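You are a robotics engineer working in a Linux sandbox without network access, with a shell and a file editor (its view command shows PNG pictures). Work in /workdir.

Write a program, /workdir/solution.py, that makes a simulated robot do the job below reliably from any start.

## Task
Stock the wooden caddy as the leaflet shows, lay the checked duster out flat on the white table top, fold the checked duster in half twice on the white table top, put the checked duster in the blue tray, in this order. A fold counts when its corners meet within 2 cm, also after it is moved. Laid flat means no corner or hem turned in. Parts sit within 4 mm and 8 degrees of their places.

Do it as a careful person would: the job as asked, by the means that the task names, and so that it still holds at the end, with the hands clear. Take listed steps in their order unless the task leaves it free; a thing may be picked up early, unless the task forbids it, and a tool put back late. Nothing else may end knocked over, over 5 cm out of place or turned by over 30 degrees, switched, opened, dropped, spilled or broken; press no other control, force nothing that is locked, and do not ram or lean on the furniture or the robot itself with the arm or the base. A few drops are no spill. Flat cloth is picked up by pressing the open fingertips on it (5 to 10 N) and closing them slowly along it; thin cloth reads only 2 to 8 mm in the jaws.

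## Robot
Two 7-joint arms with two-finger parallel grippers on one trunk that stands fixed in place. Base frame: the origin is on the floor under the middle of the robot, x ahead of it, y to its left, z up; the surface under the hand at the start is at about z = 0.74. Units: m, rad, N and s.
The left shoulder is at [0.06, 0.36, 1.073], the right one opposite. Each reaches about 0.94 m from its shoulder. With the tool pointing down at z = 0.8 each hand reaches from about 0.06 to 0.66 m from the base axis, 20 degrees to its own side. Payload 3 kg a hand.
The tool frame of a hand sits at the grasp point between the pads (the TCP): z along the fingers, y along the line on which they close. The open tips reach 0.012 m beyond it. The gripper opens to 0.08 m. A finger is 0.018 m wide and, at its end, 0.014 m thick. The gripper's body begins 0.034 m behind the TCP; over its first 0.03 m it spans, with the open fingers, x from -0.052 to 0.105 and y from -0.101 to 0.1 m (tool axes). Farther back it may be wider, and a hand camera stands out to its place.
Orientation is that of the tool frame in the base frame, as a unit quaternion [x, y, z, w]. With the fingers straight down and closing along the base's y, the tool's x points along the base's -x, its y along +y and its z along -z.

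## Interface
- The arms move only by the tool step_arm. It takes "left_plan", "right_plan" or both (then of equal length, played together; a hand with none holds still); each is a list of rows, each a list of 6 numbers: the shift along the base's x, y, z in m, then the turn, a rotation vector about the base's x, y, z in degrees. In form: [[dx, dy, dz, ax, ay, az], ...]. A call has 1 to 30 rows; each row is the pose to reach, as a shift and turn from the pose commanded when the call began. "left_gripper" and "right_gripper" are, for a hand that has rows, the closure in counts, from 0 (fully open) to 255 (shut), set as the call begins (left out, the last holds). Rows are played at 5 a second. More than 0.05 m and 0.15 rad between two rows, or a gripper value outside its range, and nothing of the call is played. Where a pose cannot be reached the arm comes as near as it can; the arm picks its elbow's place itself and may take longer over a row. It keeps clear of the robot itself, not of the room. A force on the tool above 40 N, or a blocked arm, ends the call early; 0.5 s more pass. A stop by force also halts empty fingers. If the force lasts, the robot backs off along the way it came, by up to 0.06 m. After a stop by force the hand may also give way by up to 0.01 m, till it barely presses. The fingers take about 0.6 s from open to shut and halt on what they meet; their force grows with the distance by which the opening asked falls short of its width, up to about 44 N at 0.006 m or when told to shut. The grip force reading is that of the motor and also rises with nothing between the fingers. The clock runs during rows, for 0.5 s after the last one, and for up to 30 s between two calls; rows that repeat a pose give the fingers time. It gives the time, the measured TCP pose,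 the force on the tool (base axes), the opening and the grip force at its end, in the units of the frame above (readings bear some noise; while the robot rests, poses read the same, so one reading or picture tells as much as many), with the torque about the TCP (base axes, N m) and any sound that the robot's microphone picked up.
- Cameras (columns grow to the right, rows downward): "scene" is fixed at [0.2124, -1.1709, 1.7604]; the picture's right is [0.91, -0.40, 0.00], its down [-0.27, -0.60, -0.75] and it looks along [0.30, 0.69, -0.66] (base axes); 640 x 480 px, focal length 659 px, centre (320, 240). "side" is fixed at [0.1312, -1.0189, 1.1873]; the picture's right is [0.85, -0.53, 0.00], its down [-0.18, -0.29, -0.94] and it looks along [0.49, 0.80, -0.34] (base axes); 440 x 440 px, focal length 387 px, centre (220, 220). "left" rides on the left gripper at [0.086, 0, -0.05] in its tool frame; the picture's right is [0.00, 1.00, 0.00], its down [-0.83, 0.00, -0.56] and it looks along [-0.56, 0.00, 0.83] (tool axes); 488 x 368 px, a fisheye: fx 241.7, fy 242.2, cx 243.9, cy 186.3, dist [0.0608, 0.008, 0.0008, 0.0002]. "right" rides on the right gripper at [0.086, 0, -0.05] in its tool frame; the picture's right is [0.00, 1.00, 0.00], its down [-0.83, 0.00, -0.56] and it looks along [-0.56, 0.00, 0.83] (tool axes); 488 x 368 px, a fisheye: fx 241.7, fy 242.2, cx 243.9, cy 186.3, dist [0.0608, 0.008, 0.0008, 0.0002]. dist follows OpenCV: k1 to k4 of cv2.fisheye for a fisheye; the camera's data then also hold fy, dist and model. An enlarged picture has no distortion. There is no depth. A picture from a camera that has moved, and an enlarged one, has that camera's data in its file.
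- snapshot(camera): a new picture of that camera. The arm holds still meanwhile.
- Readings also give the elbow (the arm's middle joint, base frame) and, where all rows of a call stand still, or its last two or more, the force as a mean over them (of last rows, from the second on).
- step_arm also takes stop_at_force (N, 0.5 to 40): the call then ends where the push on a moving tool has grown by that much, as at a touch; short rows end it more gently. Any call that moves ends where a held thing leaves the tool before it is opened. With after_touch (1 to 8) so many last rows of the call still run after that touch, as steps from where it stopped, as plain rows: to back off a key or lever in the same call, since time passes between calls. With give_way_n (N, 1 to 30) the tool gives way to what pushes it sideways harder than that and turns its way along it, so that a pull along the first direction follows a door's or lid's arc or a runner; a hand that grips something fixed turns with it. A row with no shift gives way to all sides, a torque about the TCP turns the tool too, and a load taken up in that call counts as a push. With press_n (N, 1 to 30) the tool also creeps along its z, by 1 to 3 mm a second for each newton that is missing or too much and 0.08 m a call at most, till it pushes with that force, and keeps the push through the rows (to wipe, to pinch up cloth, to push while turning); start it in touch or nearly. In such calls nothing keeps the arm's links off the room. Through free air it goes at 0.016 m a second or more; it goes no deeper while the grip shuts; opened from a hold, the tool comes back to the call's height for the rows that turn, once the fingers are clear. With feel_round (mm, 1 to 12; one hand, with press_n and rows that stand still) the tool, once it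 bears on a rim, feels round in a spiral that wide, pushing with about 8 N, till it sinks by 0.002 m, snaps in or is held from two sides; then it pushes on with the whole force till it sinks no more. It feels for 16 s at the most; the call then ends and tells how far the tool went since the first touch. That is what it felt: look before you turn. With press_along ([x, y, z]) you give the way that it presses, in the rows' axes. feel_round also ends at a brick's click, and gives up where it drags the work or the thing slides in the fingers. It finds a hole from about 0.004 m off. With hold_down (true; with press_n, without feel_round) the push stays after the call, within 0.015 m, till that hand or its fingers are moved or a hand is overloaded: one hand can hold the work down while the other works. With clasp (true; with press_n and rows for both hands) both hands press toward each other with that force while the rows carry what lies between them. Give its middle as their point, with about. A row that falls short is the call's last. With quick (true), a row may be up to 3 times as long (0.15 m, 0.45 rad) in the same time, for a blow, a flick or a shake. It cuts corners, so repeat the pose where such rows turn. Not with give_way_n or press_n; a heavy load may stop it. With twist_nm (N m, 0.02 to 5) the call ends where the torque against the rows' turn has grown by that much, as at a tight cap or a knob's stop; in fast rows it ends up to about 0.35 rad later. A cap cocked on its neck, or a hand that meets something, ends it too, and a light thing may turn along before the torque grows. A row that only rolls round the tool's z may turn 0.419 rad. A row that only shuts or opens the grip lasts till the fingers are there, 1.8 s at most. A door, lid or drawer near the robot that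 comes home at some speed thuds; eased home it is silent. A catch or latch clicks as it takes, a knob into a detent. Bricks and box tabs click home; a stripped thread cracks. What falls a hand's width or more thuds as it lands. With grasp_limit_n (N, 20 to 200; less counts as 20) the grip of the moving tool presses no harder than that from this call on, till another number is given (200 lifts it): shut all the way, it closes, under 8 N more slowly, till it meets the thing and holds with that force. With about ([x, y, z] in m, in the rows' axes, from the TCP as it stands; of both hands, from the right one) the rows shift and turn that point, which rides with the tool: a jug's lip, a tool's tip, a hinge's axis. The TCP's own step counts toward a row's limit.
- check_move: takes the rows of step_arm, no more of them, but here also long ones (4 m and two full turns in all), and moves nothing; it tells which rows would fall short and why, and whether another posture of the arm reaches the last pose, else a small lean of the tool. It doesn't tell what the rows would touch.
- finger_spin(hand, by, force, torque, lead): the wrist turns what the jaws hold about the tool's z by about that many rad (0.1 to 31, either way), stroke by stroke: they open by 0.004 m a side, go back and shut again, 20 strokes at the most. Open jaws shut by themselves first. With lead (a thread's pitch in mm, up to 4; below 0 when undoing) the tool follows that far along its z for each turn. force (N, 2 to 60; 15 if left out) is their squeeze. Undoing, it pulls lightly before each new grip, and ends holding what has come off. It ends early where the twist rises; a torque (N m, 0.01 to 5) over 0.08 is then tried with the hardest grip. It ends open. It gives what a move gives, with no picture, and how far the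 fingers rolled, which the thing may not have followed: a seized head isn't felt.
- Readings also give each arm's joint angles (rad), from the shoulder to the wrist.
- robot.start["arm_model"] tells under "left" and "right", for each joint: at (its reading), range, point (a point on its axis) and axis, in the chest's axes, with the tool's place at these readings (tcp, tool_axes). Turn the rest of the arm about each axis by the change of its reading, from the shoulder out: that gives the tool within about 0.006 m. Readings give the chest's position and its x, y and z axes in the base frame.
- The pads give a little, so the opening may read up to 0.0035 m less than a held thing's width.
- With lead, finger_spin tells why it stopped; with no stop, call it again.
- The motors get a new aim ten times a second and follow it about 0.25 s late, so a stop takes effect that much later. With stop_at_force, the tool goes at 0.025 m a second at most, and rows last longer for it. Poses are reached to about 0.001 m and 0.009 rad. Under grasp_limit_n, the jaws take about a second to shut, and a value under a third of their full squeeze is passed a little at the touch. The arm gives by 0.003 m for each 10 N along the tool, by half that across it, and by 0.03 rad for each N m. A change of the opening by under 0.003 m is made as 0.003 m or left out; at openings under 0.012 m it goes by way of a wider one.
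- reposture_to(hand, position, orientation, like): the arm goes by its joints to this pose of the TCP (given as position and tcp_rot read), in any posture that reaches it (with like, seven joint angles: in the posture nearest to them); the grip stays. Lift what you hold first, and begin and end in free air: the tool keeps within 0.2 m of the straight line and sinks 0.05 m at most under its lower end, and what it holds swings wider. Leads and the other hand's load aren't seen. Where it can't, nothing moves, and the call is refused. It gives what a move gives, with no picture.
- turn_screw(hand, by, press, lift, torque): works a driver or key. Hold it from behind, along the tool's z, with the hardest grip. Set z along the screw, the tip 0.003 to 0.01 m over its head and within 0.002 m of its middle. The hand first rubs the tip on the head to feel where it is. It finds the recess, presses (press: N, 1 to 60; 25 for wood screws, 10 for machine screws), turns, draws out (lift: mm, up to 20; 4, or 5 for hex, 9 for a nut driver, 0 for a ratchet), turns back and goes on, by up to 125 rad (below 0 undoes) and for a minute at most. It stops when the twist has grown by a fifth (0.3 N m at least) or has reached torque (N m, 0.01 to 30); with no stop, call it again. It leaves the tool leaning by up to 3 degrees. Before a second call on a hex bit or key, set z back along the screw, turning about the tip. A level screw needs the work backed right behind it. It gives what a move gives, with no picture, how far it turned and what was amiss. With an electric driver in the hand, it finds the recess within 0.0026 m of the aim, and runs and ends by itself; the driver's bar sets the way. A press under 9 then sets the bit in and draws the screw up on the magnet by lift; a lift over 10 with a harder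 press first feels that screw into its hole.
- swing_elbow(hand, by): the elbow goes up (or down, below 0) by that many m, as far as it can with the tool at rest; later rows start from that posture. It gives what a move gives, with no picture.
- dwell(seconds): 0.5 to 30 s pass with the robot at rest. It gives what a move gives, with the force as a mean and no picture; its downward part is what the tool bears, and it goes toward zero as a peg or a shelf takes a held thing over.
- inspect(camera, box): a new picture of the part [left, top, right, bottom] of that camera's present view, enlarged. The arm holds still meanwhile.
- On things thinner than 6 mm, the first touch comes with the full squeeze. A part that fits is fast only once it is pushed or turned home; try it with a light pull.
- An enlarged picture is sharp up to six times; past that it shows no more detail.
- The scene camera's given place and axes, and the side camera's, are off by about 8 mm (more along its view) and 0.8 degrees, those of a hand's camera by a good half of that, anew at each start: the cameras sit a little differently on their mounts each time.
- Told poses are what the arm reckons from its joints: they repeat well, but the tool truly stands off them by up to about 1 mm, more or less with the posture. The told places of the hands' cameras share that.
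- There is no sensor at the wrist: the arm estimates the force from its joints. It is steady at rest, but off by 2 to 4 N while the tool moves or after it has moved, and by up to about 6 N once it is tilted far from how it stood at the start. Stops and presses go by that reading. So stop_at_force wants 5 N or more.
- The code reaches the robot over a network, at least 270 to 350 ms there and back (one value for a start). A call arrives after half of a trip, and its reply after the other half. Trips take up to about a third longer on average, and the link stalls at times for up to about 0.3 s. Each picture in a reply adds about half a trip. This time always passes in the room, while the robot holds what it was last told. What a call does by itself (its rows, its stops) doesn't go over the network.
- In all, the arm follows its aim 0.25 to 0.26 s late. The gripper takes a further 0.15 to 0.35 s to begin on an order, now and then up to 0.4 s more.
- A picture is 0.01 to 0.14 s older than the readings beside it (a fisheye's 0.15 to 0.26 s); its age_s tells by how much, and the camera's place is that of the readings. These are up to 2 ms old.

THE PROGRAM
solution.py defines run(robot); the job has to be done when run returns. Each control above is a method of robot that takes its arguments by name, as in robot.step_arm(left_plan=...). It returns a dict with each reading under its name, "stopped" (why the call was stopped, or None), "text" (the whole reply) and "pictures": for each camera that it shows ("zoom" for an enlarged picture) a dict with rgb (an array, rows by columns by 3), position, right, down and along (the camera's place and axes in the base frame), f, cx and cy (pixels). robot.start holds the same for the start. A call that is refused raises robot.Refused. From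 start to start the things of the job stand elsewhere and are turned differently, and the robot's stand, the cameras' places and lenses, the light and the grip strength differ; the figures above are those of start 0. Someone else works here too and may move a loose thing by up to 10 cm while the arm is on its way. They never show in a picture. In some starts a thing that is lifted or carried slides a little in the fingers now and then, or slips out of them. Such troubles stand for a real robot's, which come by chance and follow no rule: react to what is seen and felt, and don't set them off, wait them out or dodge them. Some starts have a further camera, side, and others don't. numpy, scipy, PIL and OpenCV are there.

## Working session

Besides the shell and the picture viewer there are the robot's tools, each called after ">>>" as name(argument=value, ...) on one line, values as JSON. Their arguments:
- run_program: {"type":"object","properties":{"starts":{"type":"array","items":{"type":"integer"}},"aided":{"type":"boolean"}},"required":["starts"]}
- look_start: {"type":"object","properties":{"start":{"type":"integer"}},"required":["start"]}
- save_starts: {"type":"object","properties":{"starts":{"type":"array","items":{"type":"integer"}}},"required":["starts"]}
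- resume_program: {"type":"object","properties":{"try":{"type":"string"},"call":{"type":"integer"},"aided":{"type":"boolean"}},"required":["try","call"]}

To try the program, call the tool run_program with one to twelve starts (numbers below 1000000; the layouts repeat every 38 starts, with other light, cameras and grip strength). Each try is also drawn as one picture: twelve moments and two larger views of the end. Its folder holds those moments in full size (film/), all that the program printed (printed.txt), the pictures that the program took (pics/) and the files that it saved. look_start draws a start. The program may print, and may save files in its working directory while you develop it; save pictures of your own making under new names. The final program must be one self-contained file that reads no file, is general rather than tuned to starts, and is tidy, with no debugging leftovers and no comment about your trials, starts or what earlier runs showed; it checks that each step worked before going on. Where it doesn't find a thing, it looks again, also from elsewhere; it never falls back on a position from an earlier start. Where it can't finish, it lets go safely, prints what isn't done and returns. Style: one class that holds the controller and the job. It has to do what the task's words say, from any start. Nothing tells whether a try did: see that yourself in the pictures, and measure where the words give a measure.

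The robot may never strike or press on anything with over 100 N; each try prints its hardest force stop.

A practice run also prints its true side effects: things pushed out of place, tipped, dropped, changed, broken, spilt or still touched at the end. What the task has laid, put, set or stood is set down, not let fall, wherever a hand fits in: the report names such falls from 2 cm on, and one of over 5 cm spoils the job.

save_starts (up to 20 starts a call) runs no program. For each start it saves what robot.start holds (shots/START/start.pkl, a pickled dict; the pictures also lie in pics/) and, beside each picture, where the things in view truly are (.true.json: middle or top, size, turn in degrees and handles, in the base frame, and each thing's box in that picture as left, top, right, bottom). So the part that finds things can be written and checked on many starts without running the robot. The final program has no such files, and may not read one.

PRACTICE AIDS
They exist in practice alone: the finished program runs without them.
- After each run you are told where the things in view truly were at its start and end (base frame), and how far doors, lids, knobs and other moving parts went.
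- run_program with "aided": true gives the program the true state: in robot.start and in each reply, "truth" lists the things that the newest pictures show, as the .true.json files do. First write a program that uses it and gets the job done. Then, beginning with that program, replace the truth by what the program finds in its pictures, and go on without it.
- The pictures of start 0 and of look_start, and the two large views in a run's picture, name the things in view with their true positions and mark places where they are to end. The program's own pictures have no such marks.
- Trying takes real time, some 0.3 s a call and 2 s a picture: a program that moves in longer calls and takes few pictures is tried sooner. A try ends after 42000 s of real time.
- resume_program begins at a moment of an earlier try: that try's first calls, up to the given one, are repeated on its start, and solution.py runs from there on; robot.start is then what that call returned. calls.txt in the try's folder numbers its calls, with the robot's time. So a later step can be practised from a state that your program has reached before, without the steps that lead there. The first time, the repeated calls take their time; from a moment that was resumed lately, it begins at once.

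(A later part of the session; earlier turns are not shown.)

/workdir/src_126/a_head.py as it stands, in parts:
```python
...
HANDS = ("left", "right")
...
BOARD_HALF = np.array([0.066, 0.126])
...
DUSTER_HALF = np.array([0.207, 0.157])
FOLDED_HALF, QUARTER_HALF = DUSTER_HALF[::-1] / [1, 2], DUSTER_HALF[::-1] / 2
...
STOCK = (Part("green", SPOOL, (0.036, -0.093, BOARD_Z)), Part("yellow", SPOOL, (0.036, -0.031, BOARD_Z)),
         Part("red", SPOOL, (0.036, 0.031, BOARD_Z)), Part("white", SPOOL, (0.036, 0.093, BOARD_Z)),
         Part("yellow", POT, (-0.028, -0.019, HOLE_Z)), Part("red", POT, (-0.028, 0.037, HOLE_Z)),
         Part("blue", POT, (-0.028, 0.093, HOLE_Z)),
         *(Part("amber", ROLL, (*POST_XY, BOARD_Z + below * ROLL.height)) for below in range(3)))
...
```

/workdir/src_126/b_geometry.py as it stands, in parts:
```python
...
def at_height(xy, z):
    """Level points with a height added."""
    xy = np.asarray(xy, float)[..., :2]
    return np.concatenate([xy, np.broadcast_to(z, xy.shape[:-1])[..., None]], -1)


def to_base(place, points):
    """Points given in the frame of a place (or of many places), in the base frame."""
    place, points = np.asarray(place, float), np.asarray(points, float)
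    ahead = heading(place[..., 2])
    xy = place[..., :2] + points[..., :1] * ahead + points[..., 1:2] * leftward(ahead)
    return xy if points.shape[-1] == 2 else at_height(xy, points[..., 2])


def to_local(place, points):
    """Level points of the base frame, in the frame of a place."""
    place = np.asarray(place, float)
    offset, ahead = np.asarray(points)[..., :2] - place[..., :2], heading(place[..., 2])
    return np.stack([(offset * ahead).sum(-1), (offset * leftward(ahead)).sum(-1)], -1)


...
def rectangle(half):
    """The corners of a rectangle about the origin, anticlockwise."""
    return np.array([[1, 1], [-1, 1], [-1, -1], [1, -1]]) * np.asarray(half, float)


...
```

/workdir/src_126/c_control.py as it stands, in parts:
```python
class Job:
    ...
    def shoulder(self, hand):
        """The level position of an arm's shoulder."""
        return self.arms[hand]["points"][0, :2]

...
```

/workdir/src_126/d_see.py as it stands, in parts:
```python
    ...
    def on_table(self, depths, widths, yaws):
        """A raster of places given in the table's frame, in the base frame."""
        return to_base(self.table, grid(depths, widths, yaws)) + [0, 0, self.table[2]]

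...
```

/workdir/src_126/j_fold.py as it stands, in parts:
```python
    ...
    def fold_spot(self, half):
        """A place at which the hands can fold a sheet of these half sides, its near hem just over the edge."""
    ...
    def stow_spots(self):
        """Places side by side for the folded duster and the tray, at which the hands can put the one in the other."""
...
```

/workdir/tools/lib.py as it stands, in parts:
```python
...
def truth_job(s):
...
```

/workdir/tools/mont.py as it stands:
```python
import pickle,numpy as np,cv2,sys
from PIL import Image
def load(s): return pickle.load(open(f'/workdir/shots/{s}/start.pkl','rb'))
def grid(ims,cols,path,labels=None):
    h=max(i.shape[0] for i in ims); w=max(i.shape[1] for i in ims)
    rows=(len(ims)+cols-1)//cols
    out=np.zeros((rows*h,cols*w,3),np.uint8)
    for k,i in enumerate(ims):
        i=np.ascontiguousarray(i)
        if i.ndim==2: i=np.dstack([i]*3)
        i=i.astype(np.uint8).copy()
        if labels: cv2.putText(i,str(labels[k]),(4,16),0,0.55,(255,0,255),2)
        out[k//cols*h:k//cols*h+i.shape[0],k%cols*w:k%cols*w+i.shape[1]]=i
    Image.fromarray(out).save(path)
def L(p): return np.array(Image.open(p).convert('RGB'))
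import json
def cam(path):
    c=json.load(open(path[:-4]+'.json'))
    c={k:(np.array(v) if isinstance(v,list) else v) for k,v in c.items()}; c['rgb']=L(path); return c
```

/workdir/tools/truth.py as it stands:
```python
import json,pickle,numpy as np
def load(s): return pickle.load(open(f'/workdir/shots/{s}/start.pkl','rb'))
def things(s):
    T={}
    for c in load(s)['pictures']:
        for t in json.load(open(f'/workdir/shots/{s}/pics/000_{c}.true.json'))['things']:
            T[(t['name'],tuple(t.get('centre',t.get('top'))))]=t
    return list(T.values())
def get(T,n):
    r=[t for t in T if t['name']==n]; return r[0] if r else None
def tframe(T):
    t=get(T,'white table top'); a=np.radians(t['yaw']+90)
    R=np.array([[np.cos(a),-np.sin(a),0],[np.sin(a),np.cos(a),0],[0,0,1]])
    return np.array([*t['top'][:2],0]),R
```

View /workdir/view/flat126.png

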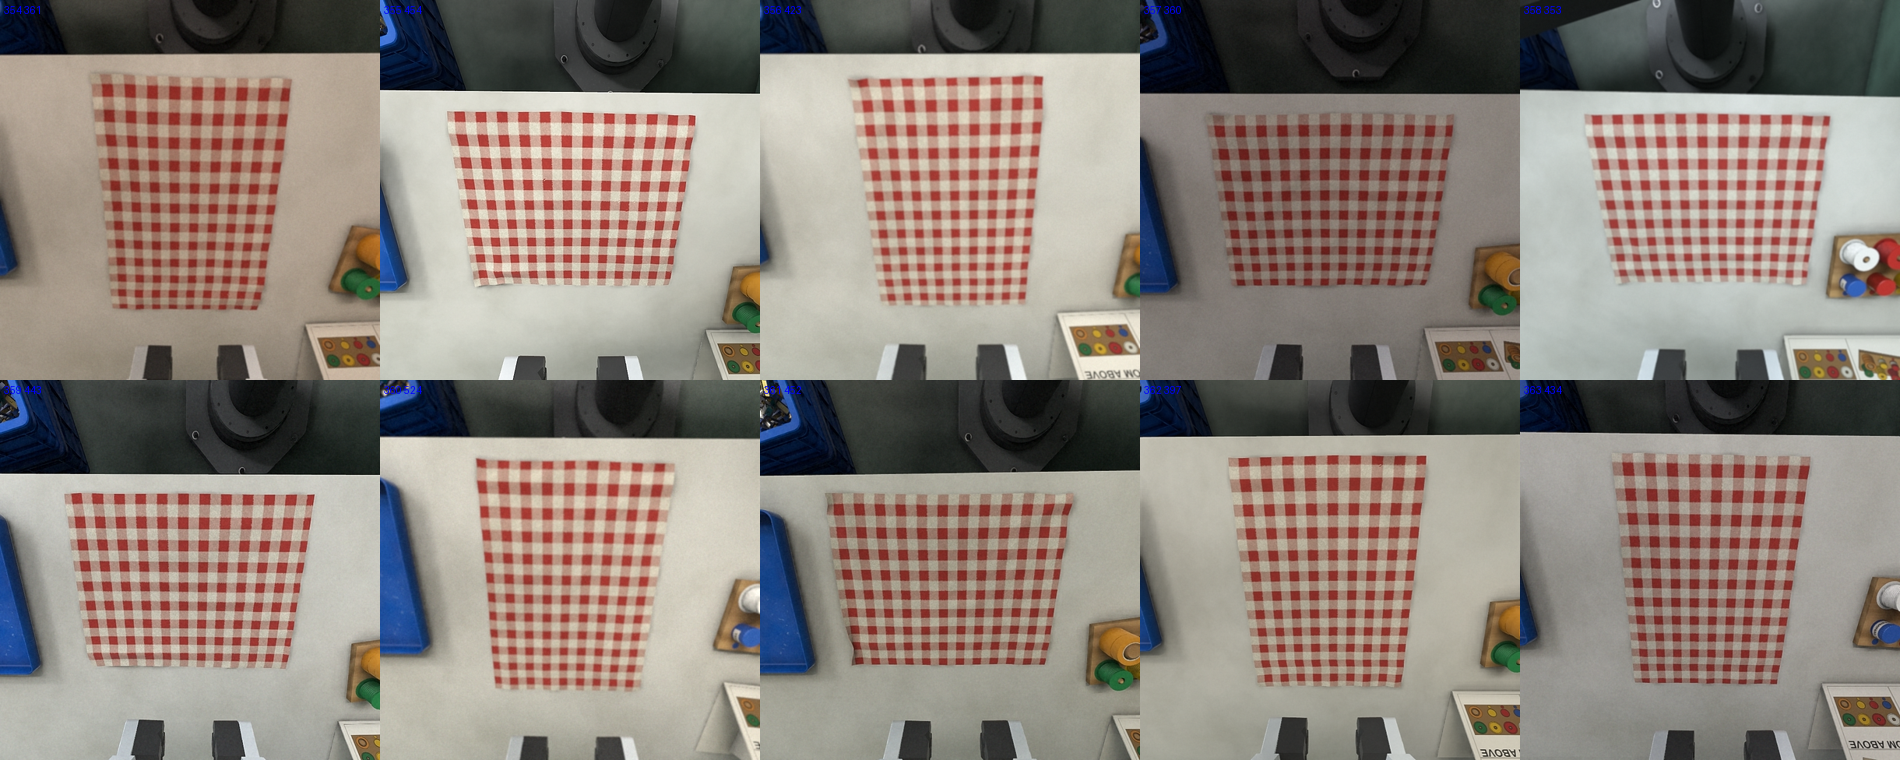

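```bash
cd /workdir; for s in 10 48 86 124 162 200 238 276 314 352; do for d in runs/*_start$s; do [ -d $d ] && { echo == $d; grep -E "Trouble|Not done|STAGE" $d/printed.txt $d/log.txt 2>/dev/null | cut -c1-220 | tail -8; }; done; done; ls shots | tr '\n' ' '; cat tools/layouts.py | head -30; python3 tools/layouts.py 2>&1 | head -45
```

```text
== runs/017_start10
== runs/122_start314
runs/122_start314/printed.txt:Trouble with the white spool: stopped in row 5 (right hand): the held thing left the tool; the commanded pose is now the measured one
runs/122_start314/printed.txt:Trouble with the white spool: stopped in row 4 (right hand): the held thing left the tool; the commanded pose is now the measured one
runs/122_start314/printed.txt:Not done: stocking the caddy, laying the duster flat, folding it twice, putting it in the tray, drawing the tray back (the white spool: it kept going astray)
== runs/123_start352
runs/123_start352/log.txt:Trouble bare
runs/123_start352/log.txt:Trouble bare
runs/123_start352/log.txt:Trouble bare
runs/123_start352/log.txt:Trouble bare
runs/123_start352/log.txt:Trouble repinch
runs/123_start352/log.txt:Trouble bare
runs/123_start352/log.txt:Trouble bare
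runs/123_start352/log.txt:Trouble bare
0 1 10 11 12 13 14 15 16 17 18 19 2 20 21 22 23 24 25 26 27 28 29 3 30 31 32 33 34 35 36 37 4 5 6 7 8 9 import sys; sys.path.insert(0,'/workdir/tools')
from truth import *; from mont import grid; import cv2
def rect(c,size,yaw):
    a=np.radians(yaw); u=np.array([np.cos(a),np.sin(a)]); v=np.array([-u[1],u[0]])
    return np.array([np.array(c[:2])+i*u*size[0]/2+j*v*size[1]/2 for i,j in ((1,1),(1,-1),(-1,-1),(-1,1))])
S=130
def px(P): P=np.array(P); return np.round(np.stack([(1.0-P[...,1])*S,(1.25-P[...,0])*S],-1)).astype(np.int32)
def draw(s):
    T=things(s); im=np.full((int(1.3*S),2*S,3),90,np.uint8)
    t=get(T,'white table top'); cv2.fillPoly(im,[px(rect(t['top'],t['size'],t['yaw']))],(230,230,230))
    for n,c in (('wooden caddy',(170,120,40)),('blue tray',(0,60,220)),('caddy leaflet',(150,150,110))):
        t=get(T,n)
        if t: cv2.fillPoly(im,[px(rect(t['centre'],t['size'],t['yaw']))],c)
    for y in (.36,-.36): cv2.circle(im,tuple(px([.06,y]).tolist()),int(.8*S),(0,160,0)); cv2.circle(im,tuple(px([.06,y]).tolist()),3,(0,0,0),-1)
    d=get(T,'checked duster')
    if d: cv2.circle(im,tuple(px(d['centre'][:2]).tolist()),5,(220,0,0),-1)
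    return im
if __name__=='__main__': grid([draw(s) for s in range(38)],7,'/workdir/view/b.png',list(range(38)))
```

>>> look_start(start=10)

```text
t: 0.0
left_position: [0.4056, 0.0609, 1.0824]
left_tcp_rot: [0.0, 1.0, 0.0, 0.0]
left_contact_force: [0.0, 0.0, 0.0]
left_wrist_torque: [0.0, 0.0, 0.0]
left_gripper_width: 0.08
left_grip_force: 0.1
left_joint angles: [0.56, -0.283, 0.145, 2.346, 0.045, 1.075, 0.675]
left_elbow: [0.0451, 0.355, 1.399]
right_position: [0.4828, -0.4118, 1.1082]
right_tcp_rot: [-0.001, 1.0, -0.001, 0.0]
right_contact_force: [0.0, 0.0, 0.0]
right_wrist_torque: [0.0, 0.0, 0.0]
right_gripper_width: 0.08
right_grip_force: 0.0
right_joint angles: [-0.105, -0.398, -0.016, 2.389, -0.007, 1.15, -0.119]
right_elbow: [0.014, -0.356, 1.3959]
chest position: [0.0, -0.0, 1.0731]
chest axes: [[1.0, 0.0004, 0.0], [-0.0004, 1.0, 0.0], [0.0, 0.0, 1.0]]
pictures: runs/127_start10/pics/000_scene.png, runs/127_start10/pics/000_right.png, runs/127_start10/pics/000_left.png, runs/127_start10/pics/000_side.png
```

View /workdir/view/b.png

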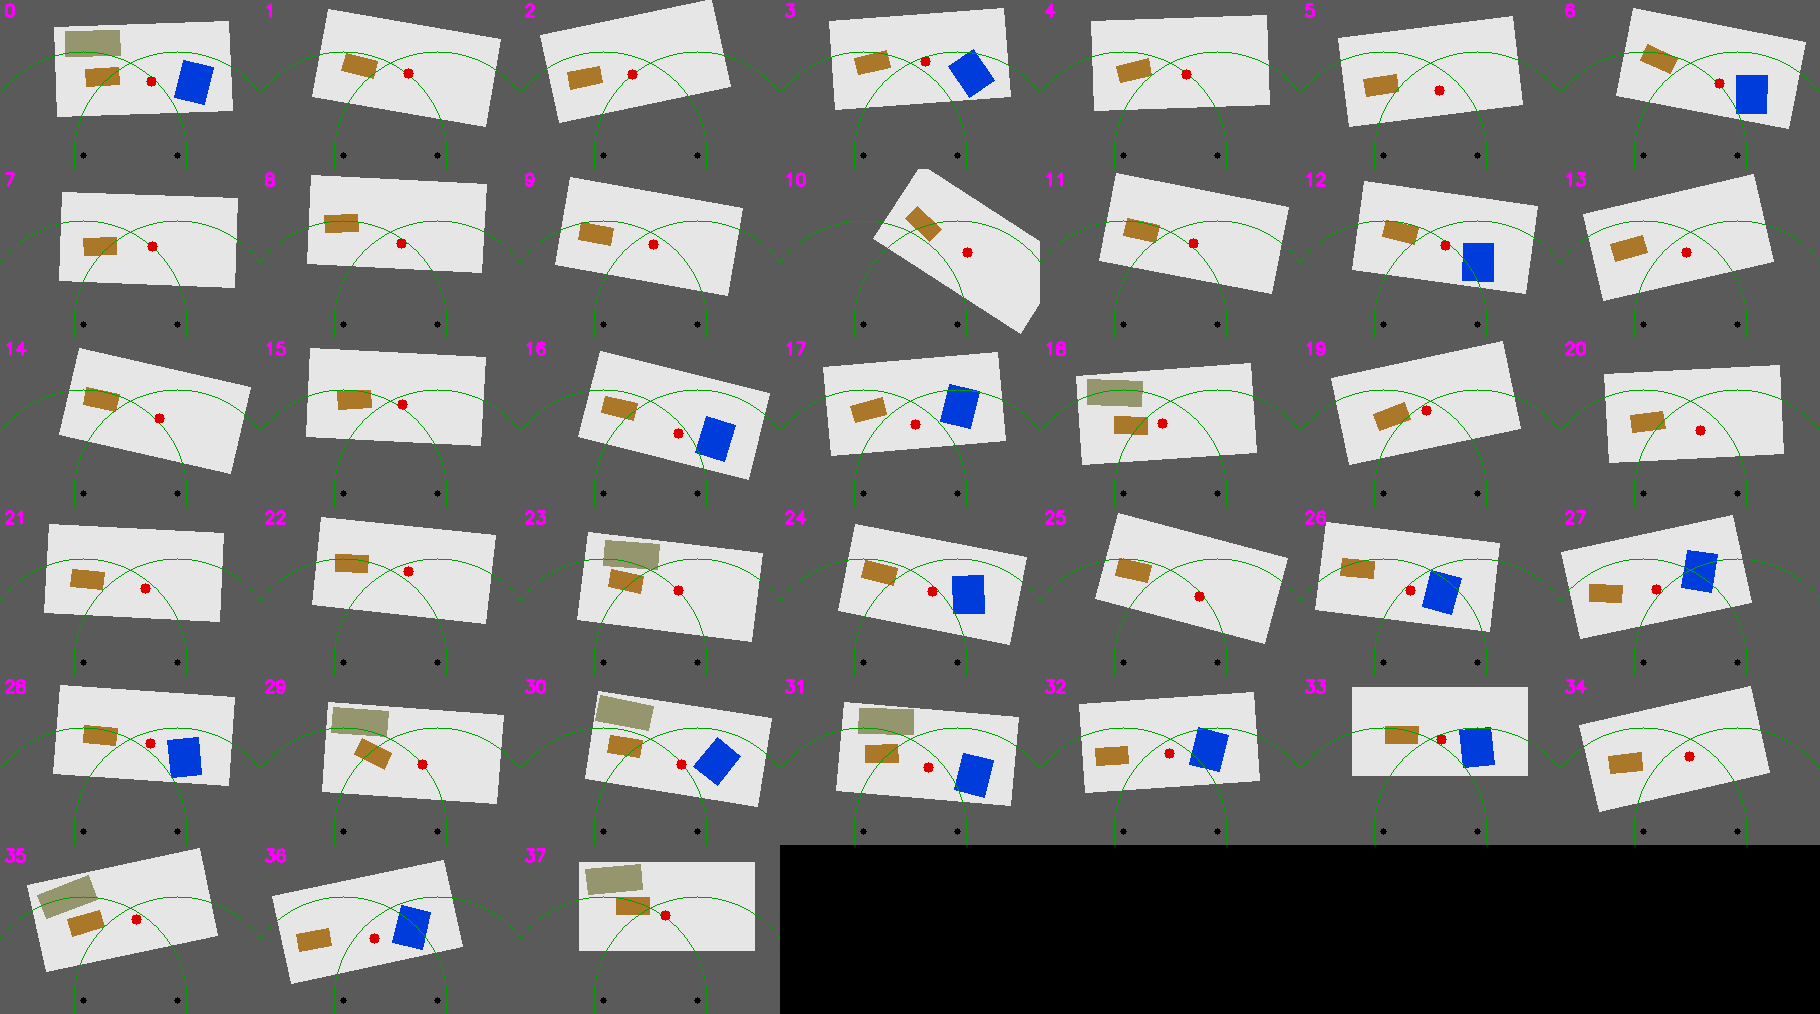

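```bash
cd /workdir && cut -c1-170 runs/123_start352/log.txt | head -90; tail -3 runs/123_start352/calls.txt; ls runs/123_start352 | head -30; ls -t tools | head -20; ls runs | tail -40 | tr '\n' ' '
```

```text
#1 2.5/2 repo  l n0 p[0.3863, 0.3109, 1.0401] f[0.2, -1.3, 0.4] w0.0801 dq 0.00 
#2 4.3/3 repo  r n0 p[0.3322, -0.547, 1.0403] f[0.1, 1.1, -1.6] w0.0801 dq 0.01 
#3 7.5/5 repo  l n0 p[0.6275, -0.0101, 0.9675] f[0.1, -0.5, -2.2] w0.0801 dq 0.01 
#4 7.5/6 snap left  
#5 9.8/7 repo  l n0 p[0.5768, 0.0294, 0.9408] f[-0.3, -1.1, -1.1] w0.0801 dq 0.01 
#6 9.8/8 snap left  
#7 11.8/9 repo  l n0 p[0.6038, -0.0443, 0.9507] f[0.1, 0.8, -0.3] w0.0801 dq 0.01 
#8 11.8/10 snap left  
#9 14.7/12 repo  l n0 p[0.5439, -0.0113, 0.9676] f[-1.1, 0.5, -0.4] w0.0801 dq 0.00 
#10 14.7/13 snap left  
#11 18.1/15 repo  l n0 p[0.6148, -0.0255, 1.007] f[-2.6, 0.6, 0.7] w0.0801 dq 0.00 
#12 18.1/15 snap left  
#13 20.7/17 repo  l n0 p[0.6466, 0.0006, 0.9517] f[0.5, -1.7, -0.4] w0.0801 dq 0.02 
#14 20.7/18 snap left  
#15 23.4/19 repo  l n0 p[0.6015, 0.1227, 0.9678] f[0.2, -1.9, -1.3] w0.0801 dq 0.00 
#16 23.4/20 snap left  
#17 26.9/22 repo  l n0 p[0.386, 0.3105, 1.0403] f[1.0, 0.0, 0.0] w0.0801 dq 0.00 
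#18 30.6/24 repo  r n0 p[0.6279, -0.0731, 0.9675] f[-1.1, -2.5, 1.2] w0.0801 dq 0.02 
#19 30.6/25 snap right  
#20 33.6/27 repo  r n0 p[0.5751, -0.0682, 0.9402] f[-0.4, -2.9, 0.0] w0.0801 dq 0.03 
#21 33.6/28 snap right  
#22 35.9/29 repo  r n0 p[0.6219, -0.1286, 0.9509] f[-2.0, -0.9, 1.5] w0.0801 dq 0.00 
#23 35.9/30 snap right  
#24 38.8/32 repo  r n0 p[0.6179, -0.1498, 0.9682] f[-0.1, -0.6, -1.0] w0.0801 dq 0.04 
#25 38.8/33 snap right  
#26 42.0/35 repo  r n0 p[0.6161, -0.069, 1.0078] f[-1.2, 1.2, -0.6] w0.0801 dq 0.04 
#27 42.0/35 snap right  
#28 44.6/37 repo  r n0 p[0.6274, -0.0802, 0.9517] f[-1.1, -0.8, -0.5] w0.0801 dq 0.02 
#29 44.6/38 snap right  
#30 47.3/39 repo  r n0 p[0.5216, -0.0062, 0.9681] f[0.0, -1.0, -0.5] w0.0801 dq 0.04 
#31 47.3/40 snap right  
#32 51.2/42 repo  r n0 p[0.5567, -0.4347, 1.0126] f[-0.7, -2.3, -0.2] w0.0801 dq 0.16 
#33 54.5/44 repo  r n0 p[0.3033, -0.698, 1.038] f[0.6, -1.8, -1.0] w0.0801 dq 0.04 
#34 54.5/45 snap right  
#35 57.3/47 repo  r n0 p[0.4798, -0.4192, 1.0372] f[-1.3, -2.8, -0.5] w0.0801 dq 0.00 
#36 57.3/48 snap right  
#37 59.8/49 repo  r n0 p[0.6241, -0.1913, 1.0372] f[-0.7, -2.4, -0.9] w0.0801 dq 0.01 
#38 59.8/50 snap right  
#39 63.1/51 repo  r n0 p[0.3325, -0.5462, 1.0406] f[0.2, -0.9, 1.9] w0.0801 dq 0.02 
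#40 66.6/53 repo  l n0 p[0.7185, 0.0557, 1.0499] f[0.1, -0.6, -0.3] w0.0801 dq 0.05 
#41 66.6/54 snap left  
#42 66.6/57 snap scene  
  plan right green plan_seating 0.0 0.044
#43 78.7/101 repo  l n0 p[0.3861, 0.3115, 1.0402] f[-0.1, -0.8, -0.4] w0.0801 dq 0.02 
#44 81.7/103 repo  r n0 p[0.4727, -0.0972, 0.8726] f[-0.3, -0.9, 0.4] w0.0801 dq 0.03 
#45 81.7/104 snap right  
#46 84.1/105 step  r n3 p[0.4751, -0.0965, 0.8029] f[0.0, -1.6, -0.1] w0.0551  
#47 86.3/106 step  r n7 p[0.4751, -0.0963, 0.7732] f[-1.7, -1.0, 2.2] w0.0551  stop_at_force 
#48 88.0/108 step  r n1 p[0.475, -0.0964, 0.7731] f[-1.5, -0.9, 2.1] w0.0434  
#49 89.8/110 step  r n5 p[0.4745, -0.097, 0.8736] f[-1.3, -0.3, -1.6] w0.0434  
#50 91.4/111 repo  r n0 p[0.4749, -0.0965, 0.9434] f[-1.2, -0.3, -1.4] w0.0434 dq 0.00 
#51 94.3/114 repo  r n0 p[0.7919, -0.1925, 0.8729] f[-2.2, -0.1, 0.0] w0.0434 dq 0.01 
#52 94.3/115 snap right  
  held [-0.779  0.291] 0.75 [-0.79    0.2965 -0.1217] [0.1445 0.0014] 0.79
#53 96.5/117 step  r n4 p[0.7925, -0.1913, 0.8473] f[0.1, -0.8, -0.4] w0.0434  
#54 99.7/120 step  r n12 p[0.7925, -0.1915, 0.7914] f[-1.3, -0.4, 1.3] w0.0434  stop_at_force 
  left [-0.3757  0.1729  0.2995] 0.0
#55 101.2/122 step  r n1 p[0.7924, -0.1914, 0.7914] f[-1.0, -0.3, 0.8] w0.0543  
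#56 102.7/122 step  r n3 p[0.7919, -0.1915, 0.8793] f[-0.3, -2.3, -0.7] w0.0543  
#57 102.7/123 snap right  
  sits [-1.4067  0.663 ] 0.75 1.0
  plan right yellow plan_seating 14.323944878270593 0.04399999999999999
#58 106.6/126 repo  r n0 p[0.5953, -0.0589, 0.8728] f[0.2, 1.1, 0.4] w0.0543 dq 0.01 
#59 106.6/127 snap right  
#60 108.8/128 step  r n3 p[0.5971, -0.0579, 0.8032] f[-1.3, 0.2, -0.1] w0.0543  
#61 111.0/130 step  r n7 p[0.5968, -0.0583, 0.7733] f[1.1, 0.0, 1.5] w0.0543  stop_at_force 
#62 113.0/131 step  r n1 p[0.5968, -0.0583, 0.7734] f[1.0, -0.1, 1.8] w0.0424  
#63 115.0/133 step  r n5 p[0.5969, -0.0585, 0.8732] f[-0.9, 0.1, -0.6] w0.0424  
#64 116.4/135 repo  r n0 p[0.596, -0.0572, 0.9424] f[-1.8, -0.2, -1.1] w0.0424 dq 0.00 
#65 118.9/138 repo  r n0 p[0.8351, -0.1466, 0.8732] f[-2.6, 0.5, 0.7] w0.0424 dq 0.05 
#66 118.9/139 snap right  
  held [1.3273 0.2249] 0.31 [ 4.5509 -0.0003  0.1709] [-0.5643  0.0063] 0.79
#67 121.1/141 step  r n4 p[0.8305, -0.1485, 0.8476] f[-0.1, -0.9, -0.2] w0.0424  
#68 122.8/143 step  r n12 p[0.8304, -0.1492, 0.8367] f[-1.0, 0.6, -0.8] w0.0424  stop_at_force stopped in row 5 (right hand): the force on the tool changed by as much as 
  left [-0.2574 -0.6477 45.4576] 0.0
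#69 125.7/147 step  r n10 p[0.8306, -0.1484, 0.7925] f[-0.7, 0.4, 1.9] w0.0424  stop_at_force 
  left [0.0065 0.169  1.2659] 0.0
#70 127.1/148 step  r n1 p[0.8306, -0.1484, 0.7926] f[-0.7, 0.3, 2.3] w0.0554  
#71 128.5/149 step  r n3 p[0.83, -0.1482, 0.8811] f[-0.8, 0.6, 1.1] w0.0554  
#72 128.5/150 snap right  
  sits [ 0.0683 -0.1739] 0.4 1.0
  plan right red plan_seating 42.97183463481175 0.044
#73 134.2/156 repo  r n0 p[0.7243, 0.2174, 0.8733] f[-0.8, 1.1, -0.1] w0.0554 dq 0.04 
#74 134.2/157 snap right  
#75 136.4/158 step  r n3 p[0.725, 0.2176, 0.8032] f[-1.7, 1.3, 0.1] w0.0554  
#76 138.7/160 step  r n7 p[0.725, 0.2173, 0.773] f[-0.6, 1.3, 1.6] w0.0554  stop_at_force 
#77 140.6/161 step  r n1 p[0.7247, 0.2176, 0.7725] f[-0.9, 0.4, 0.0] w0.0439  
  MOVED red sleeving spool [0.725, 0.217, 0.762] [0.745, 0.143, 0.768] 40.0 6.0 tilt 100
#78 142.6/163 step  r n5 p[0.7249, 0.2172, 0.8731] f[-2.5, 1.5, -0.1] w0.0338  stopped in row 5 (right hand): the held thing left the tool; the commanded pose is now the 
Trouble with the red spool: stopped in row 5 (right hand): the held thing left the tool; the commanded pose is now the measured one
1097 2590.3 s step_arm
1098 2593.4 s reposture_to
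1099 2593.8 s snapshot
calls.txt
dust01.pkl
dust02.pkl
dust03.pkl
dust04.pkl
dust05.pkl
dust06.pkl
dust07.pkl
dust08.pkl
dust09.pkl
dust10.pkl
dust11.pkl
dust12.pkl
dust13.pkl
dust14.pkl
dust15.pkl
dust16.pkl
dust17.pkl
dust18.pkl
dust19.pkl
dust20.pkl
dust21.pkl
dust22.pkl
dust23.pkl
dust24.pkl
dust25.pkl
dust26.pkl
dust27.pkl
dust28.pkl
dust29.pkl
ck12.py
ck11.py
ck10.py
ck9.py
ck8.py
ck7.py
t347.py
outs.py
t335b.py
t335.py
stw2.py
pr2.py
pr.py
t12.py
t11.py
spread.py
final.sh
ck6.py
ck5.py
ck4.py
123_start325 123_start326 123_start327 123_start328 123_start352 124_start329 124_start330 124_start331 124_start332 124_start333 124_start334 124_start335 124_start336 124_start337 124_start338 124_start339 124_start340 125_start341 125_start342 125_start343 125_start344 125_start345 125_start346 125_start347 125_start348 125_start349 125_start350 125_start351 125_start353 126_start354 126_start355 126_start356 126_start357 126_start358 126_start359 126_start360 126_start361 126_start362 126_start363 127_start10 
```

```bash
cd /workdir && grep -vE "^#" runs/123_start352/log.txt | grep -E "act|Trouble|STAGE|lay |Not done|flat|MOVED|true|open" | cut -c1-190 | head -130; cat runs/123_start352/printed.txt | tail -5 | cut -c1-400; cat tools/feas7.py | head -60
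```

```text
  MOVED red sleeving spool [0.725, 0.217, 0.762] [0.745, 0.143, 0.768] 40.0 6.0 tilt 100
Trouble with the red spool: stopped in row 5 (right hand): the held thing left the tool; the commanded pose is now the measured one
Trouble far seat
  MOVED wooden caddy [0.827, -0.102, 0.78] [0.79, -0.091, 0.78] -135.0 -135.0 tilt 0
  MOVED red sleeving spool [0.874, -0.105, 0.78] [0.839, -0.096, 0.78] -108.0 -109.0 tilt 180
  MOVED yellow sleeving spool [0.831, -0.149, 0.78] [0.794, -0.139, 0.78] -45.0 -46.0 tilt 0
  MOVED green sleeving spool [0.787, -0.193, 0.78] [0.749, -0.182, 0.781] 61.0 61.0 tilt 0
  MOVED yellow terminal pot [0.757, -0.084, 0.787] [0.758, -0.085, 0.77] 125.0 125.0 tilt 0
  MOVED red terminal pot [0.798, -0.046, 0.786] [0.798, -0.046, 0.77] 28.0 28.0 tilt 0
STAGE stocked 261
  MOVED blue tray [0.374, -0.812, 0.758] [0.221, -0.84, 0.758] -109.0 -123.0 tilt 0
  lay 0.79 right [ 0.6061 -0.7533 -1.4418] on inf 0.0
  act tr
  MOVED checked duster [0.603, -0.569, 0.761] [0.604, -0.588, 0.753] None None tilt None
  lay 0.66 right [ 0.5413 -0.2607  1.6998] on inf 0.0
  act tr
  MOVED checked duster [0.566, -0.519, 0.751] [0.562, -0.485, 0.748] None None tilt None
  lay 5.37 left right [ 0.4518 -0.5121  3.4451] on inf 0.1
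  lay 5.75 left right [ 0.4349 -0.5013 -2.8381] on inf 0.5
  lay 5.42 left right [ 0.4518 -0.5121  3.4451] on inf 0.1
  act H1.2 [ 0.4518 -0.5121  3.4451]
  MOVED checked duster [0.53, -0.472, 0.77] [0.48, -0.487, 0.749] None None tilt None
  MOVED checked duster [0.48, -0.487, 0.749] [0.467, -0.454, 0.747] None None tilt None
  lay 5.57 left right [ 0.4181 -0.4905 -2.8381] on inf 0.1
  act H1.2 [ 0.4181 -0.4905 -2.8381]
  MOVED checked duster [0.517, -0.459, 0.76] [0.468, -0.471, 0.748] None None tilt None
  lay 19.09 left right [ 0.3615 -0.4306 -2.8381] on inf 1.8
  lay 5.4 left right [ 0.4518 -0.5121 -2.8381] on inf 0.1
  lay 5.27 left right [ 0.4349 -0.5013 -2.8381] on inf 0.1
  act H1.1 [ 0.4518 -0.5121 -2.8381]
  MOVED checked duster [0.516, -0.445, 0.764] [0.466, -0.46, 0.748] None None tilt None
  lay 6.74 left right [ 0.3904 -0.4966 -2.8381] on inf 0.1
  lay 5.36 left right [ 0.4578 -0.5397 -2.8381] on inf 0.1
  lay 18.49 left right [ 0.3615 -0.4306 -2.8381] on inf 1.3
  act H1.0 [ 0.4578 -0.5397 -2.8381]
Trouble bare
  MOVED checked duster [0.519, -0.478, 0.773] [0.468, -0.494, 0.751] None None tilt None
  lay 18.4 left right [ 0.3615 -0.4306 -2.8381] on inf 0.9
  lay 5.36 left right [ 0.4578 -0.5397 -2.8381] on inf 0.1
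  act H0.8 [ 0.4578 -0.5397 -2.8381]
Trouble bare
  MOVED checked duster [0.52, -0.491, 0.776] [0.469, -0.506, 0.753] None None tilt None
  MOVED checked duster [0.469, -0.506, 0.753] [0.463, -0.496, 0.748] None None tilt None
  lay 5.36 left right [ 0.4578 -0.5397 -2.8381] on inf 0.1
  lay 6.48 left right [ 0.4012 -0.4798 -2.8381] on inf 0.1
  lay 18.37 left right [ 0.3615 -0.4306 -2.8381] on inf 0.9
  act H1.0 [ 0.4578 -0.5397 -2.8381]
Trouble bare
  MOVED checked duster [0.518, -0.49, 0.779] [0.466, -0.507, 0.754] None None tilt None
  MOVED checked duster [0.466, -0.507, 0.754] [0.455, -0.484, 0.748] None None tilt None
  lay 5.35 left right [ 0.4518 -0.5121 -2.8381] on inf 0.1
  lay 5.89 left right [ 0.4073 -0.5074 -2.8381] on inf 0.1
  act H0.8 [ 0.4518 -0.5121 -2.8381]
Trouble bare
  MOVED checked duster [0.511, -0.457, 0.782] [0.458, -0.473, 0.757] None None tilt None
  MOVED checked duster [0.458, -0.473, 0.757] [0.445, -0.447, 0.748] None None tilt None
  lay 5.3 left right [ 0.4518 -0.5121 -2.8381] on inf 0.1
  lay 6.66 left right [ 0.3904 -0.4966 -2.8381] on inf 0.1
  act H0.9 [ 0.4518 -0.5121 -2.8381]
Trouble bare
  MOVED checked duster [0.513, -0.45, 0.78] [0.461, -0.466, 0.755] None None tilt None
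  MOVED checked duster [0.461, -0.466, 0.755] [0.462, -0.483, 0.747] None None tilt None
  lay 5.56 left right [ 0.4181 -0.4905 -2.8381] on inf 0.1
  act H1.1 [ 0.4181 -0.4905 -2.8381]
  MOVED checked duster [0.461, -0.482, 0.747] [0.472, -0.475, 0.747] None None tilt None
  MOVED checked duster [0.503, -0.495, 0.765] [0.454, -0.507, 0.749] None None tilt None
  lay 5.4 left right [ 0.441  -0.5289 -2.8381] on inf 0.1
  act H1.2 [ 0.441  -0.5289 -2.8381]
  MOVED checked duster [0.48, -0.485, 0.789] [0.426, -0.502, 0.76] None None tilt None
  MOVED checked duster [0.426, -0.502, 0.76] [0.432, -0.518, 0.753] None None tilt None
  lay 5.35 left right [ 0.4518 -0.5121 -2.8381] on inf 0.1
  act H1.1 [ 0.4518 -0.5121 -2.8381]
Trouble bare
  MOVED checked duster [0.496, -0.476, 0.792] [0.439, -0.494, 0.759] None None tilt None
  MOVED checked duster [0.439, -0.494, 0.759] [0.459, -0.566, 0.754] None None tilt None
  lay 5.7 left right [ 0.4349 -0.5013 -2.8381] on inf 0.5
  lay 5.71 left right [ 0.4518 -0.5121 -2.8381] on inf 0.5
  act H1.5 [ 0.4349 -0.5013 -2.8381]
  MOVED checked duster [0.493, -0.489, 0.782] [0.441, -0.506, 0.756] None None tilt None
  lay 5.3 left right [ 0.4518 -0.5121 -2.8381] on inf 0.1
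  act H1.3 [ 0.4518 -0.5121 -2.8381]
Trouble bare
  MOVED checked duster [0.508, -0.485, 0.78] [0.455, -0.502, 0.755] None None tilt None
  MOVED checked duster [0.455, -0.502, 0.755] [0.445, -0.47, 0.752] None None tilt None
  lay 18.39 left right [ 0.3615 -0.4306 -2.8381] on inf 0.9
  lay 5.29 left right [ 0.4518 -0.5121 -2.8381] on inf 0.1
  lay 1.4 right [ 0.6061 -0.7533 -1.4418] on inf 0.0
  act tr
  MOVED checked duster [0.574, -0.537, 0.759] [0.578, -0.558, 0.754] None None tilt None
  lay 6.98 left right [ 0.4518 -0.5121 -2.8381] on inf 1.8
  act H1.2 [ 0.4518 -0.5121 -2.8381]
Trouble bare
  MOVED checked duster [0.524, -0.467, 0.773] [0.476, -0.483, 0.752] None None tilt None
  MOVED checked duster [0.476, -0.483, 0.752] [0.468, -0.473, 0.746] None None tilt None
  act sl
Trouble bare
  act sl
Trouble bare
  act sl
Trouble bare
  lay 5.27 left right [ 0.6943 -0.4298  0.3035] on inf 0.3
  act H1.4 [ 0.6943 -0.4298  0.3035]
  MOVED checked duster [0.624, -0.47, 0.774] [0.673, -0.454, 0.753] None None tilt None
  MOVED checked duster [0.673, -0.454, 0.753] [0.676, -0.433, 0.745] None None tilt None
  lay 0.73 right [ 0.2874 -0.6206 -2.1399] on inf 0.1
  act tr
  MOVED checked duster [0.39, -0.457, 0.758] [0.378, -0.474, 0.755] None None tilt None
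  lay 8.32 left right [ 0.3844 -0.469   3.4451] on inf 0.1
  lay 1.47 right [ 0.6061 -0.7533 -1.4418] on inf 0.0
  act tr
  MOVED checked duster [0.599, -0.569, 0.758] [0.602, -0.592, 0.754] None None tilt None
  lay 0.63 right [ 0.5413 -0.2607  1.6998] on inf 0.0
  act tr
  MOVED checked duster [0.588, -0.505, 0.757] [0.582, -0.468, 0.753] None None tilt None
  lay 5.38 left right [ 0.4518 -0.5121 -2.8381] on inf 0.1
  act H1.4 [ 0.4518 -0.5121 -2.8381]
Trouble bare
  MOVED checked duster [0.523, -0.466, 0.772] [0.473, -0.482, 0.751] None None tilt None
  MOVED checked duster [0.473, -0.482, 0.751] [0.459, -0.446, 0.748] None None tilt None
  lay 18.49 left right [ 0.3615 -0.4306 -2.8381] on inf 1.3
  lay 6.26 left right [ 0.4349 -0.5013  3.4451] on inf 0.9
  lay 5.28 left right [ 0.4518 -0.5121 -2.8381] on inf 0.1
  lay 0.68 right [ 0.6061 -0.7533 -1.4418] on inf 0.0
  act tr
  MOVED checked duster [0.573, -0.53, 0.755] [0.575, -0.549, 0.751] None None tilt None
  lay 6.1 left right [ 0.4518 -0.5121 -2.8381] on inf 0.9
  act H1.5 [ 0.4518 -0.5121 -2.8381]
Trouble bare
  MOVED checked duster [0.515, -0.472, 0.779] [0.465, -0.487, 0.755] None None tilt None
  MOVED checked duster [0.465, -0.487, 0.755] [0.448, -0.466, 0.748] None None tilt None
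from lib import *
import sys
bad=pickle.load(open('/tmp/bad%s.pkl'%sys.argv[1],'rb')); rest=[]
for s,k,st in bad:
    j=fake(s); restore(j,st); p=j.loose[-1]; step=STOCK[k]
    ends=[j.plan_standing]+[j.plan_laying]*(not stands(p)); out=[s,k,to_local(j.table,middle_of(p)).round(3)]
    def ok(): return j.plan_pick(p,step,ends[-1:])
    if ok(): out.append('A')
    else:
        j.loose=[q for q in j.loose if q is p or length(q.spot-p.spot)>0.14]
        if ok(): out.append('B')
        else:
            c=j.caddy.copy(); R=to_base(c,along_sides(rectangle(BOARD_HALF))); n=R[length(R-middle_of(p)[:2]).argmin()]
            j.caddy=c+[*0.04*unit(n-middle_of(p)[:2]),0]
            if ok(): out.append('C')
            else: out.append('X'); j.caddy=c; rest.append((s,k,state(j)))
    print(*out,flush=True)
pickle.dump(rest,open('/tmp/rest%s.pkl'%sys.argv[1],'wb'))
```

```bash
cd /workdir && cat tools/lib.py | head -70; tail -5 runs/123_start352/log.txt | cut -c1-300; grep -n "def plan(" -A48 src/c_control.py; nproc
```

```text
import sys,glob,types,pickle,time; sys.path.insert(0,'/workdir/tools')
import numpy as np, cv2
import truth as TR
from mont import grid as montage, L
np.set_printoptions(precision=4,suppress=True,linewidth=170)
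exec(''.join(open(f).read() for f in sorted(glob.glob('/workdir/src/[a-y]_*.py'))))
def job(s):
    return Job(types.SimpleNamespace(start=TR.load(s)))
def start_views(j): return [j.view_of(p,c) for c,p in j.robot.start['pictures'].items()]
def u8(im): return np.nan_to_num(im).clip(0,255).astype(np.uint8)
def topshow(im): return np.ascontiguousarray(u8(im).swapaxes(0,1)[::-1,::-1])
def unpack(x):
    if isinstance(x,dict): return {k:(v.astype(np.float32) if k in('image','whole') else unpack(v)) for k,v in x.items()}
    if isinstance(x,(list,tuple)): return [unpack(v) for v in x]
    return x
def undump(p): return unpack(pickle.load(open(p,'rb')))
class Fake:
    """kinematic stand-in for the robot"""
    class Refused(Exception): pass
    def __init__(s,n): s.start=TR.load(n); s.job=None; s.n=0
    def put(s,h,q):
        T=s.job.flange(h,q[None])[0]; return {h+'_position':T[:3,3],h+'_tcp_rot':Rotation.from_matrix(T[:3,:3]).as_quat(),h+'_joint angles':q,'stopped':None,'text':''}
    def reposture_to(s,hand,like,**k): s.n+=1; return s.put(hand,np.array(like))
    def snapshot(s,camera): return {'pictures':{camera:s.start['pictures'][camera]}}
    def step_arm(s,**a):
        r={}
        for h in HANDS:
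            if h+'_plan' in a:
                q=s.job.joints(h)[None]; T=s.job.aim[h]
                for row in a[h+'_plan']:
                    q,ok=s.job.solve(h,q,rigid(Rotation.from_rotvec(row[3:],degrees=True).as_matrix()@T[:3,:3],T[:3,3]+row[:3])[None],3)
                r.update(s.put(h,q[0]))
                if h+'_gripper' in a: r[h+'_gripper_width']=max(0.003,0.08*(1-a[h+'_gripper']/255))
        return r
def fake(n):
    r=Fake(n); r.job=Job(r); return r.job

def recal(j,S,more=()):
    for h in HANDS:
        V,c=S[h]; j.mount[h]=np.eye(4)
        for v in V: j.remount(v)
        j.fit_mount(h,V,j.track_features(V,c))
    for v in [*S['survey'],*more]: j.remount(v)

def truth_job(s):
    j=fake(s); T=TR.things(s); V=start_views(j)
    def pl(n):
        t=TR.get(T,n); return np.array([*t.get('centre',t.get('top'))[:2],np.radians(t['yaw']+90)])
    j.table=pl('white table top'); j.tray=pl('tray'); j.find_leaflet(V)
    for h in HANDS: j.park(h)
    j.caddy=pl('wooden caddy')
    for t in T:
        for sh in (SPOOL,POT,ROLL):
            if sh.name in t['name']: j.loose.append(Part(t['name'].split()[0],sh,at_height(t['centre'],TABLE_Z)))
    j.T=T
    return j
exec(open('/workdir/dev/hook.py').read())
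def pic_view(j,f):
    import json
    p=json.load(open(f[:-4]+'.json')); p['rgb']=L(f); cam=f.split('_')[-1][:-4]
    if cam in HANDS:
        told=rigid(np.transpose([p[a] for a in ('right','down','along')]),p['position']); s=j.robot.start; q=s['pictures'][cam]
        t0=rigid(np.transpose([q[a] for a in ('right','down','along')]),q['position']); T=told@np.linalg.inv(t0)@rigid(Rotation.from_quat(s[cam+'_tcp_rot']).as_matrix(),s[cam+'_position'])
        j.readings[cam+'_position']=T[:3,3]; j.readings[cam+'_tcp_rot']=Rotation.from_matrix(T[:3,:3]).as_quat()
        j.readings[cam+'_joint angles']=j.trace(cam,T[None,None],np.zeros(1))[0][0,0]; j.readings[OTHER[cam]+'_joint angles']=j.rest[OTHER[cam]]
    return j.view_of(p,cam)
def run_job(r,name='state'):
    j=fake(int(r.split('start')[-1])%38); d=pickle.load(open(r+'/%s.pkl'%name,'rb')); restore(j,d.get('state',d)); return j
    self.lay_flat(anew=slack > 0.0015)
    ~~~~~~~~~~~~~^^^^^^^^^^^^^^^^^^^^^
  File "solution.py", line 2379, in lay_flat
    raise RuntimeError("it would not lie flat")
RuntimeError: it would not lie flat
326:    def plan(self, choices, opening=FULL_OPEN, margin=0.01, obstacles=None, swings=(0.0, -0.7, 0.7)):
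327-        """The cheapest of each hand's (cost, waypoints) choices that the arms can follow together.
328-
329-        Gives, per hand, the choice's index, path, cost and starting posture, or None.
330-        """
331-        obstacles = self.obstacles() if obstacles is None else obstacles
332-        fine = subdivide({hand: np.array([path for _, path in options]) for hand, options in choices.items()},
333-                         0.06, 0.35)
334-        ranked = {}
335-        for hand, options in choices.items():
336-            index, elbows = np.tile(np.arange(len(options)), len(swings)), np.repeat(swings, len(options))
337-            course, able = self.trace(hand, fine[hand][index], elbows)
338-            if not able.any():
339-                return None
340-            course, index, elbows = course[able], index[able], elbows[able]
341-            centres, radii = self.body(hand, course.reshape(-1, 7), opening)
342-            centres = centres.reshape(*course.shape[:2], -1, 3)
343-            room = self.room(centres, radii, obstacles).min(1)
344-            cost = (np.array([options[i][0] for i in index]) + 0.2 * np.abs(elbows)
345-                    + 40 * np.maximum(margin + 0.012 - room, 0) + 0.02 * length(course[:, 0] - self.joints(hand)))
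346-            ranked[hand] = [{"index": index[i], "path": options[index[i]][1], "cost": cost[i],
347-                             "posture": course[i, 0], "body": (centres[i], radii)}
348-                            for i in np.argsort(cost) if room[i] >= margin][:40]
349-        for picks in sorted(itertools.product(*ranked.values()), key=lambda ps: sum(p["cost"] for p in ps)):
350-            bodies = [pick["body"] for pick in picks]
351-            idle = OTHER[next(iter(choices))]
352-            if len(picks) == 1:
353-                bodies.append(self.body(idle, self.rest.get(idle, self.joints(idle))[None], FULL_OPEN))
354-            if self.room_between(*[(c[:1], r) for c, r in bodies]).min() > 0.005 \
355-                    and self.room_between(*bodies).min() > 0.005:
356-                return dict(zip(choices, picks))
357-        return None
358-
359-    @staticmethod
360-    def cost_of(plan):
361-        """What a plan costs in all."""
362-        return sum(way["cost"] for way in plan.values())
363-
364-    def cheapest(self, plans):
365-        """The cheapest of plans, of which some may be None."""
366-        best = min(filter(None, plans), key=self.cost_of, default=None)
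367-        if best is None:
368-            raise RuntimeError("no hand can get there")
369-        return best
370-
371-    def take_up(self, plan):
372-        """Bring the arms to the start of a plan; an arm that has no part in it waits aside."""
373-        for hand in HANDS:
374-            if hand not in plan:
2
```

```bash
cd /workdir/tools && cat t11.py t12.py | head -70; ls ../runs/123_start352 | grep -v dust; cat > t20.py <<'PY'
from lib import *
j=truth_job(10); j.loose=[]
j.caddy[:2]=[0.79,-0.091]
j.seated=[s._replace(spot=at_height(to_base(j.caddy,s.spot[:2]),s.spot[2])) for s in STOCK]
j.tray=j.on_table([-0.15], [-0.54], [0.0])[0]
print('table',j.table,'caddy',to_local(j.table,j.caddy),'shoulders',[to_local(j.table,j.shoulder(h)) for h in HANDS])
print('caddy corners',to_local(j.table,to_base(j.caddy,rectangle(BOARD_HALF))))
for half in (DUSTER_HALF,DUSTER_HALF[::-1],FOLDED_HALF):
    t=time.time()
    try: print(half,to_local(j.table,j.fold_spot(half)),time.time()-t)
    except RuntimeError as e: print(half,e)
try: print([to_local(j.table,p) for p in j.stow_spots()])
except RuntimeError as e: print(e)
PY
timeout 200 python3 t20.py
```

```text
from lib import *
exec(open('why.py').read())
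j=truth_job(10); j.loose=[]; j.seated=list(STOCK); j.tray=j.on_table([-0.15],[-0.54],[0.0])[0]; why(j)
E=np.array([*to_base(j.table,[-TABLE_HALF[0],0]),j.table[2]])
print('leaflet',to_local(E,j.leaflet),j.leaflet[2]-E[2],'caddy',to_local(E,j.caddy),j.caddy[2]-E[2])
print('work',to_local(E,j.work_spot()))
for half in (DUSTER_HALF,FOLDED_HALF):
  print('HALF',half)
  for y in (0.02,0.05,0.08,0.11,0.14,0.2):
    place=j.on_table([half[0]-OVERHANG-TABLE_HALF[0]],[y],[0.0])[0]; C=to_base(place,rectangle(half)); p=j.plan_fold(C)
    print('%.2f room %.3f'%(y,j.free_room(along_sides(C),1).min()),p and (round(j.cost_of(p),1),j.draw))
try: print([to_local(E,p) for p in j.stow_spots()])
except RuntimeError as e: print(e)
from lib import *
j=truth_job(10); c=j.caddy.copy()
for a in range(120,270,15):
    j.caddy=c+[*0.04*heading(np.radians(a)),0]; r=''
    for k,step in enumerate(STOCK):
        j.seated=list(STOCK[:k]); r+=str(int(j.can_seat(step)))
    print(a,r)
calls.txt
film.png
log.txt
printed.txt
solution.py
state.pkl
stocked.pkl
stray1.pkl
stray2.pkl
table [ 0.64  -0.465 -0.576] caddy [-0.0779  0.3954] shoulders [array([-0.9359,  0.376 ]), array([-0.5435, -0.2277])]
caddy corners [[ 0.0109  0.5065]
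 [-0.1186  0.5316]
 [-0.1667  0.2843]
 [-0.0371  0.2591]]
[0.207 0.157] there is no place at which the hands can fold it
[0.157 0.207] there is no place at which the hands can fold it
[0.157  0.1035] [-0.2055  0.1254] 11.69612193107605
[array([-0.289 ,  0.2054]), array([-0.197 , -0.0446])]
```

```bash
cd /workdir && cmp solution.py runs/126_start363/solution.py && echo same; grep -nE "\bopen\(|pickle|truth|imread|imwrite|# dev|TODO|np\.(load|save)" solution.py; grep -nE "^class |^def run|^import|^from" solution.py; grep -n "print(" solution.py; tail -5 solution.py; python3 - <<'PY'
import ast,re
s=open('solution.py').read(); t=ast.parse(s)
names=[n.name for n in ast.walk(t) if isinstance(n,ast.FunctionDef)]+[x.id for n in t.body if isinstance(n,ast.Assign) for x in ast.walk(n.targets[0]) if isinstance(x,ast.Name)]
print('unused:',[n for n in names if len(re.findall(r'\b'+n+r'\b',s))<2])
PY
cat runs/126_start3*/printed.txt | cut -c1-200 | sed -E 's/Trouble with the [a-z ]+: //; s/stopped.*the held thing left.*/slipped/' | sort | uniq -c
```

```text
same
6:import itertools
7:from collections import namedtuple
8:from contextlib import suppress
10:import cv2
11:import numpy as np
12:from scipy import ndimage
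13:from scipy.optimize import least_squares
14:from scipy.spatial.transform import Rotation
725:class Job:
2752:def run(robot):
1915:                print(f"Trouble with the {part.colour} {part.shape.name}: {trouble}")
2353:                print(f"Trouble in laying the duster out: {trouble}")
2722:                print(f"Trouble with the duster: {trouble}")
2743:                print(f"Not done: {STEPS[0]} (a pot no longer sits in its place)")
2745:            print(f"Not done: {', '.join(STEPS[self.steps_done:])} ({trouble})")


def run(robot):
    """Do the whole job with a robot."""
    Job(robot).work()
unused: ['__init__']
      8 slipped
      5 the fingers did not close on it
```

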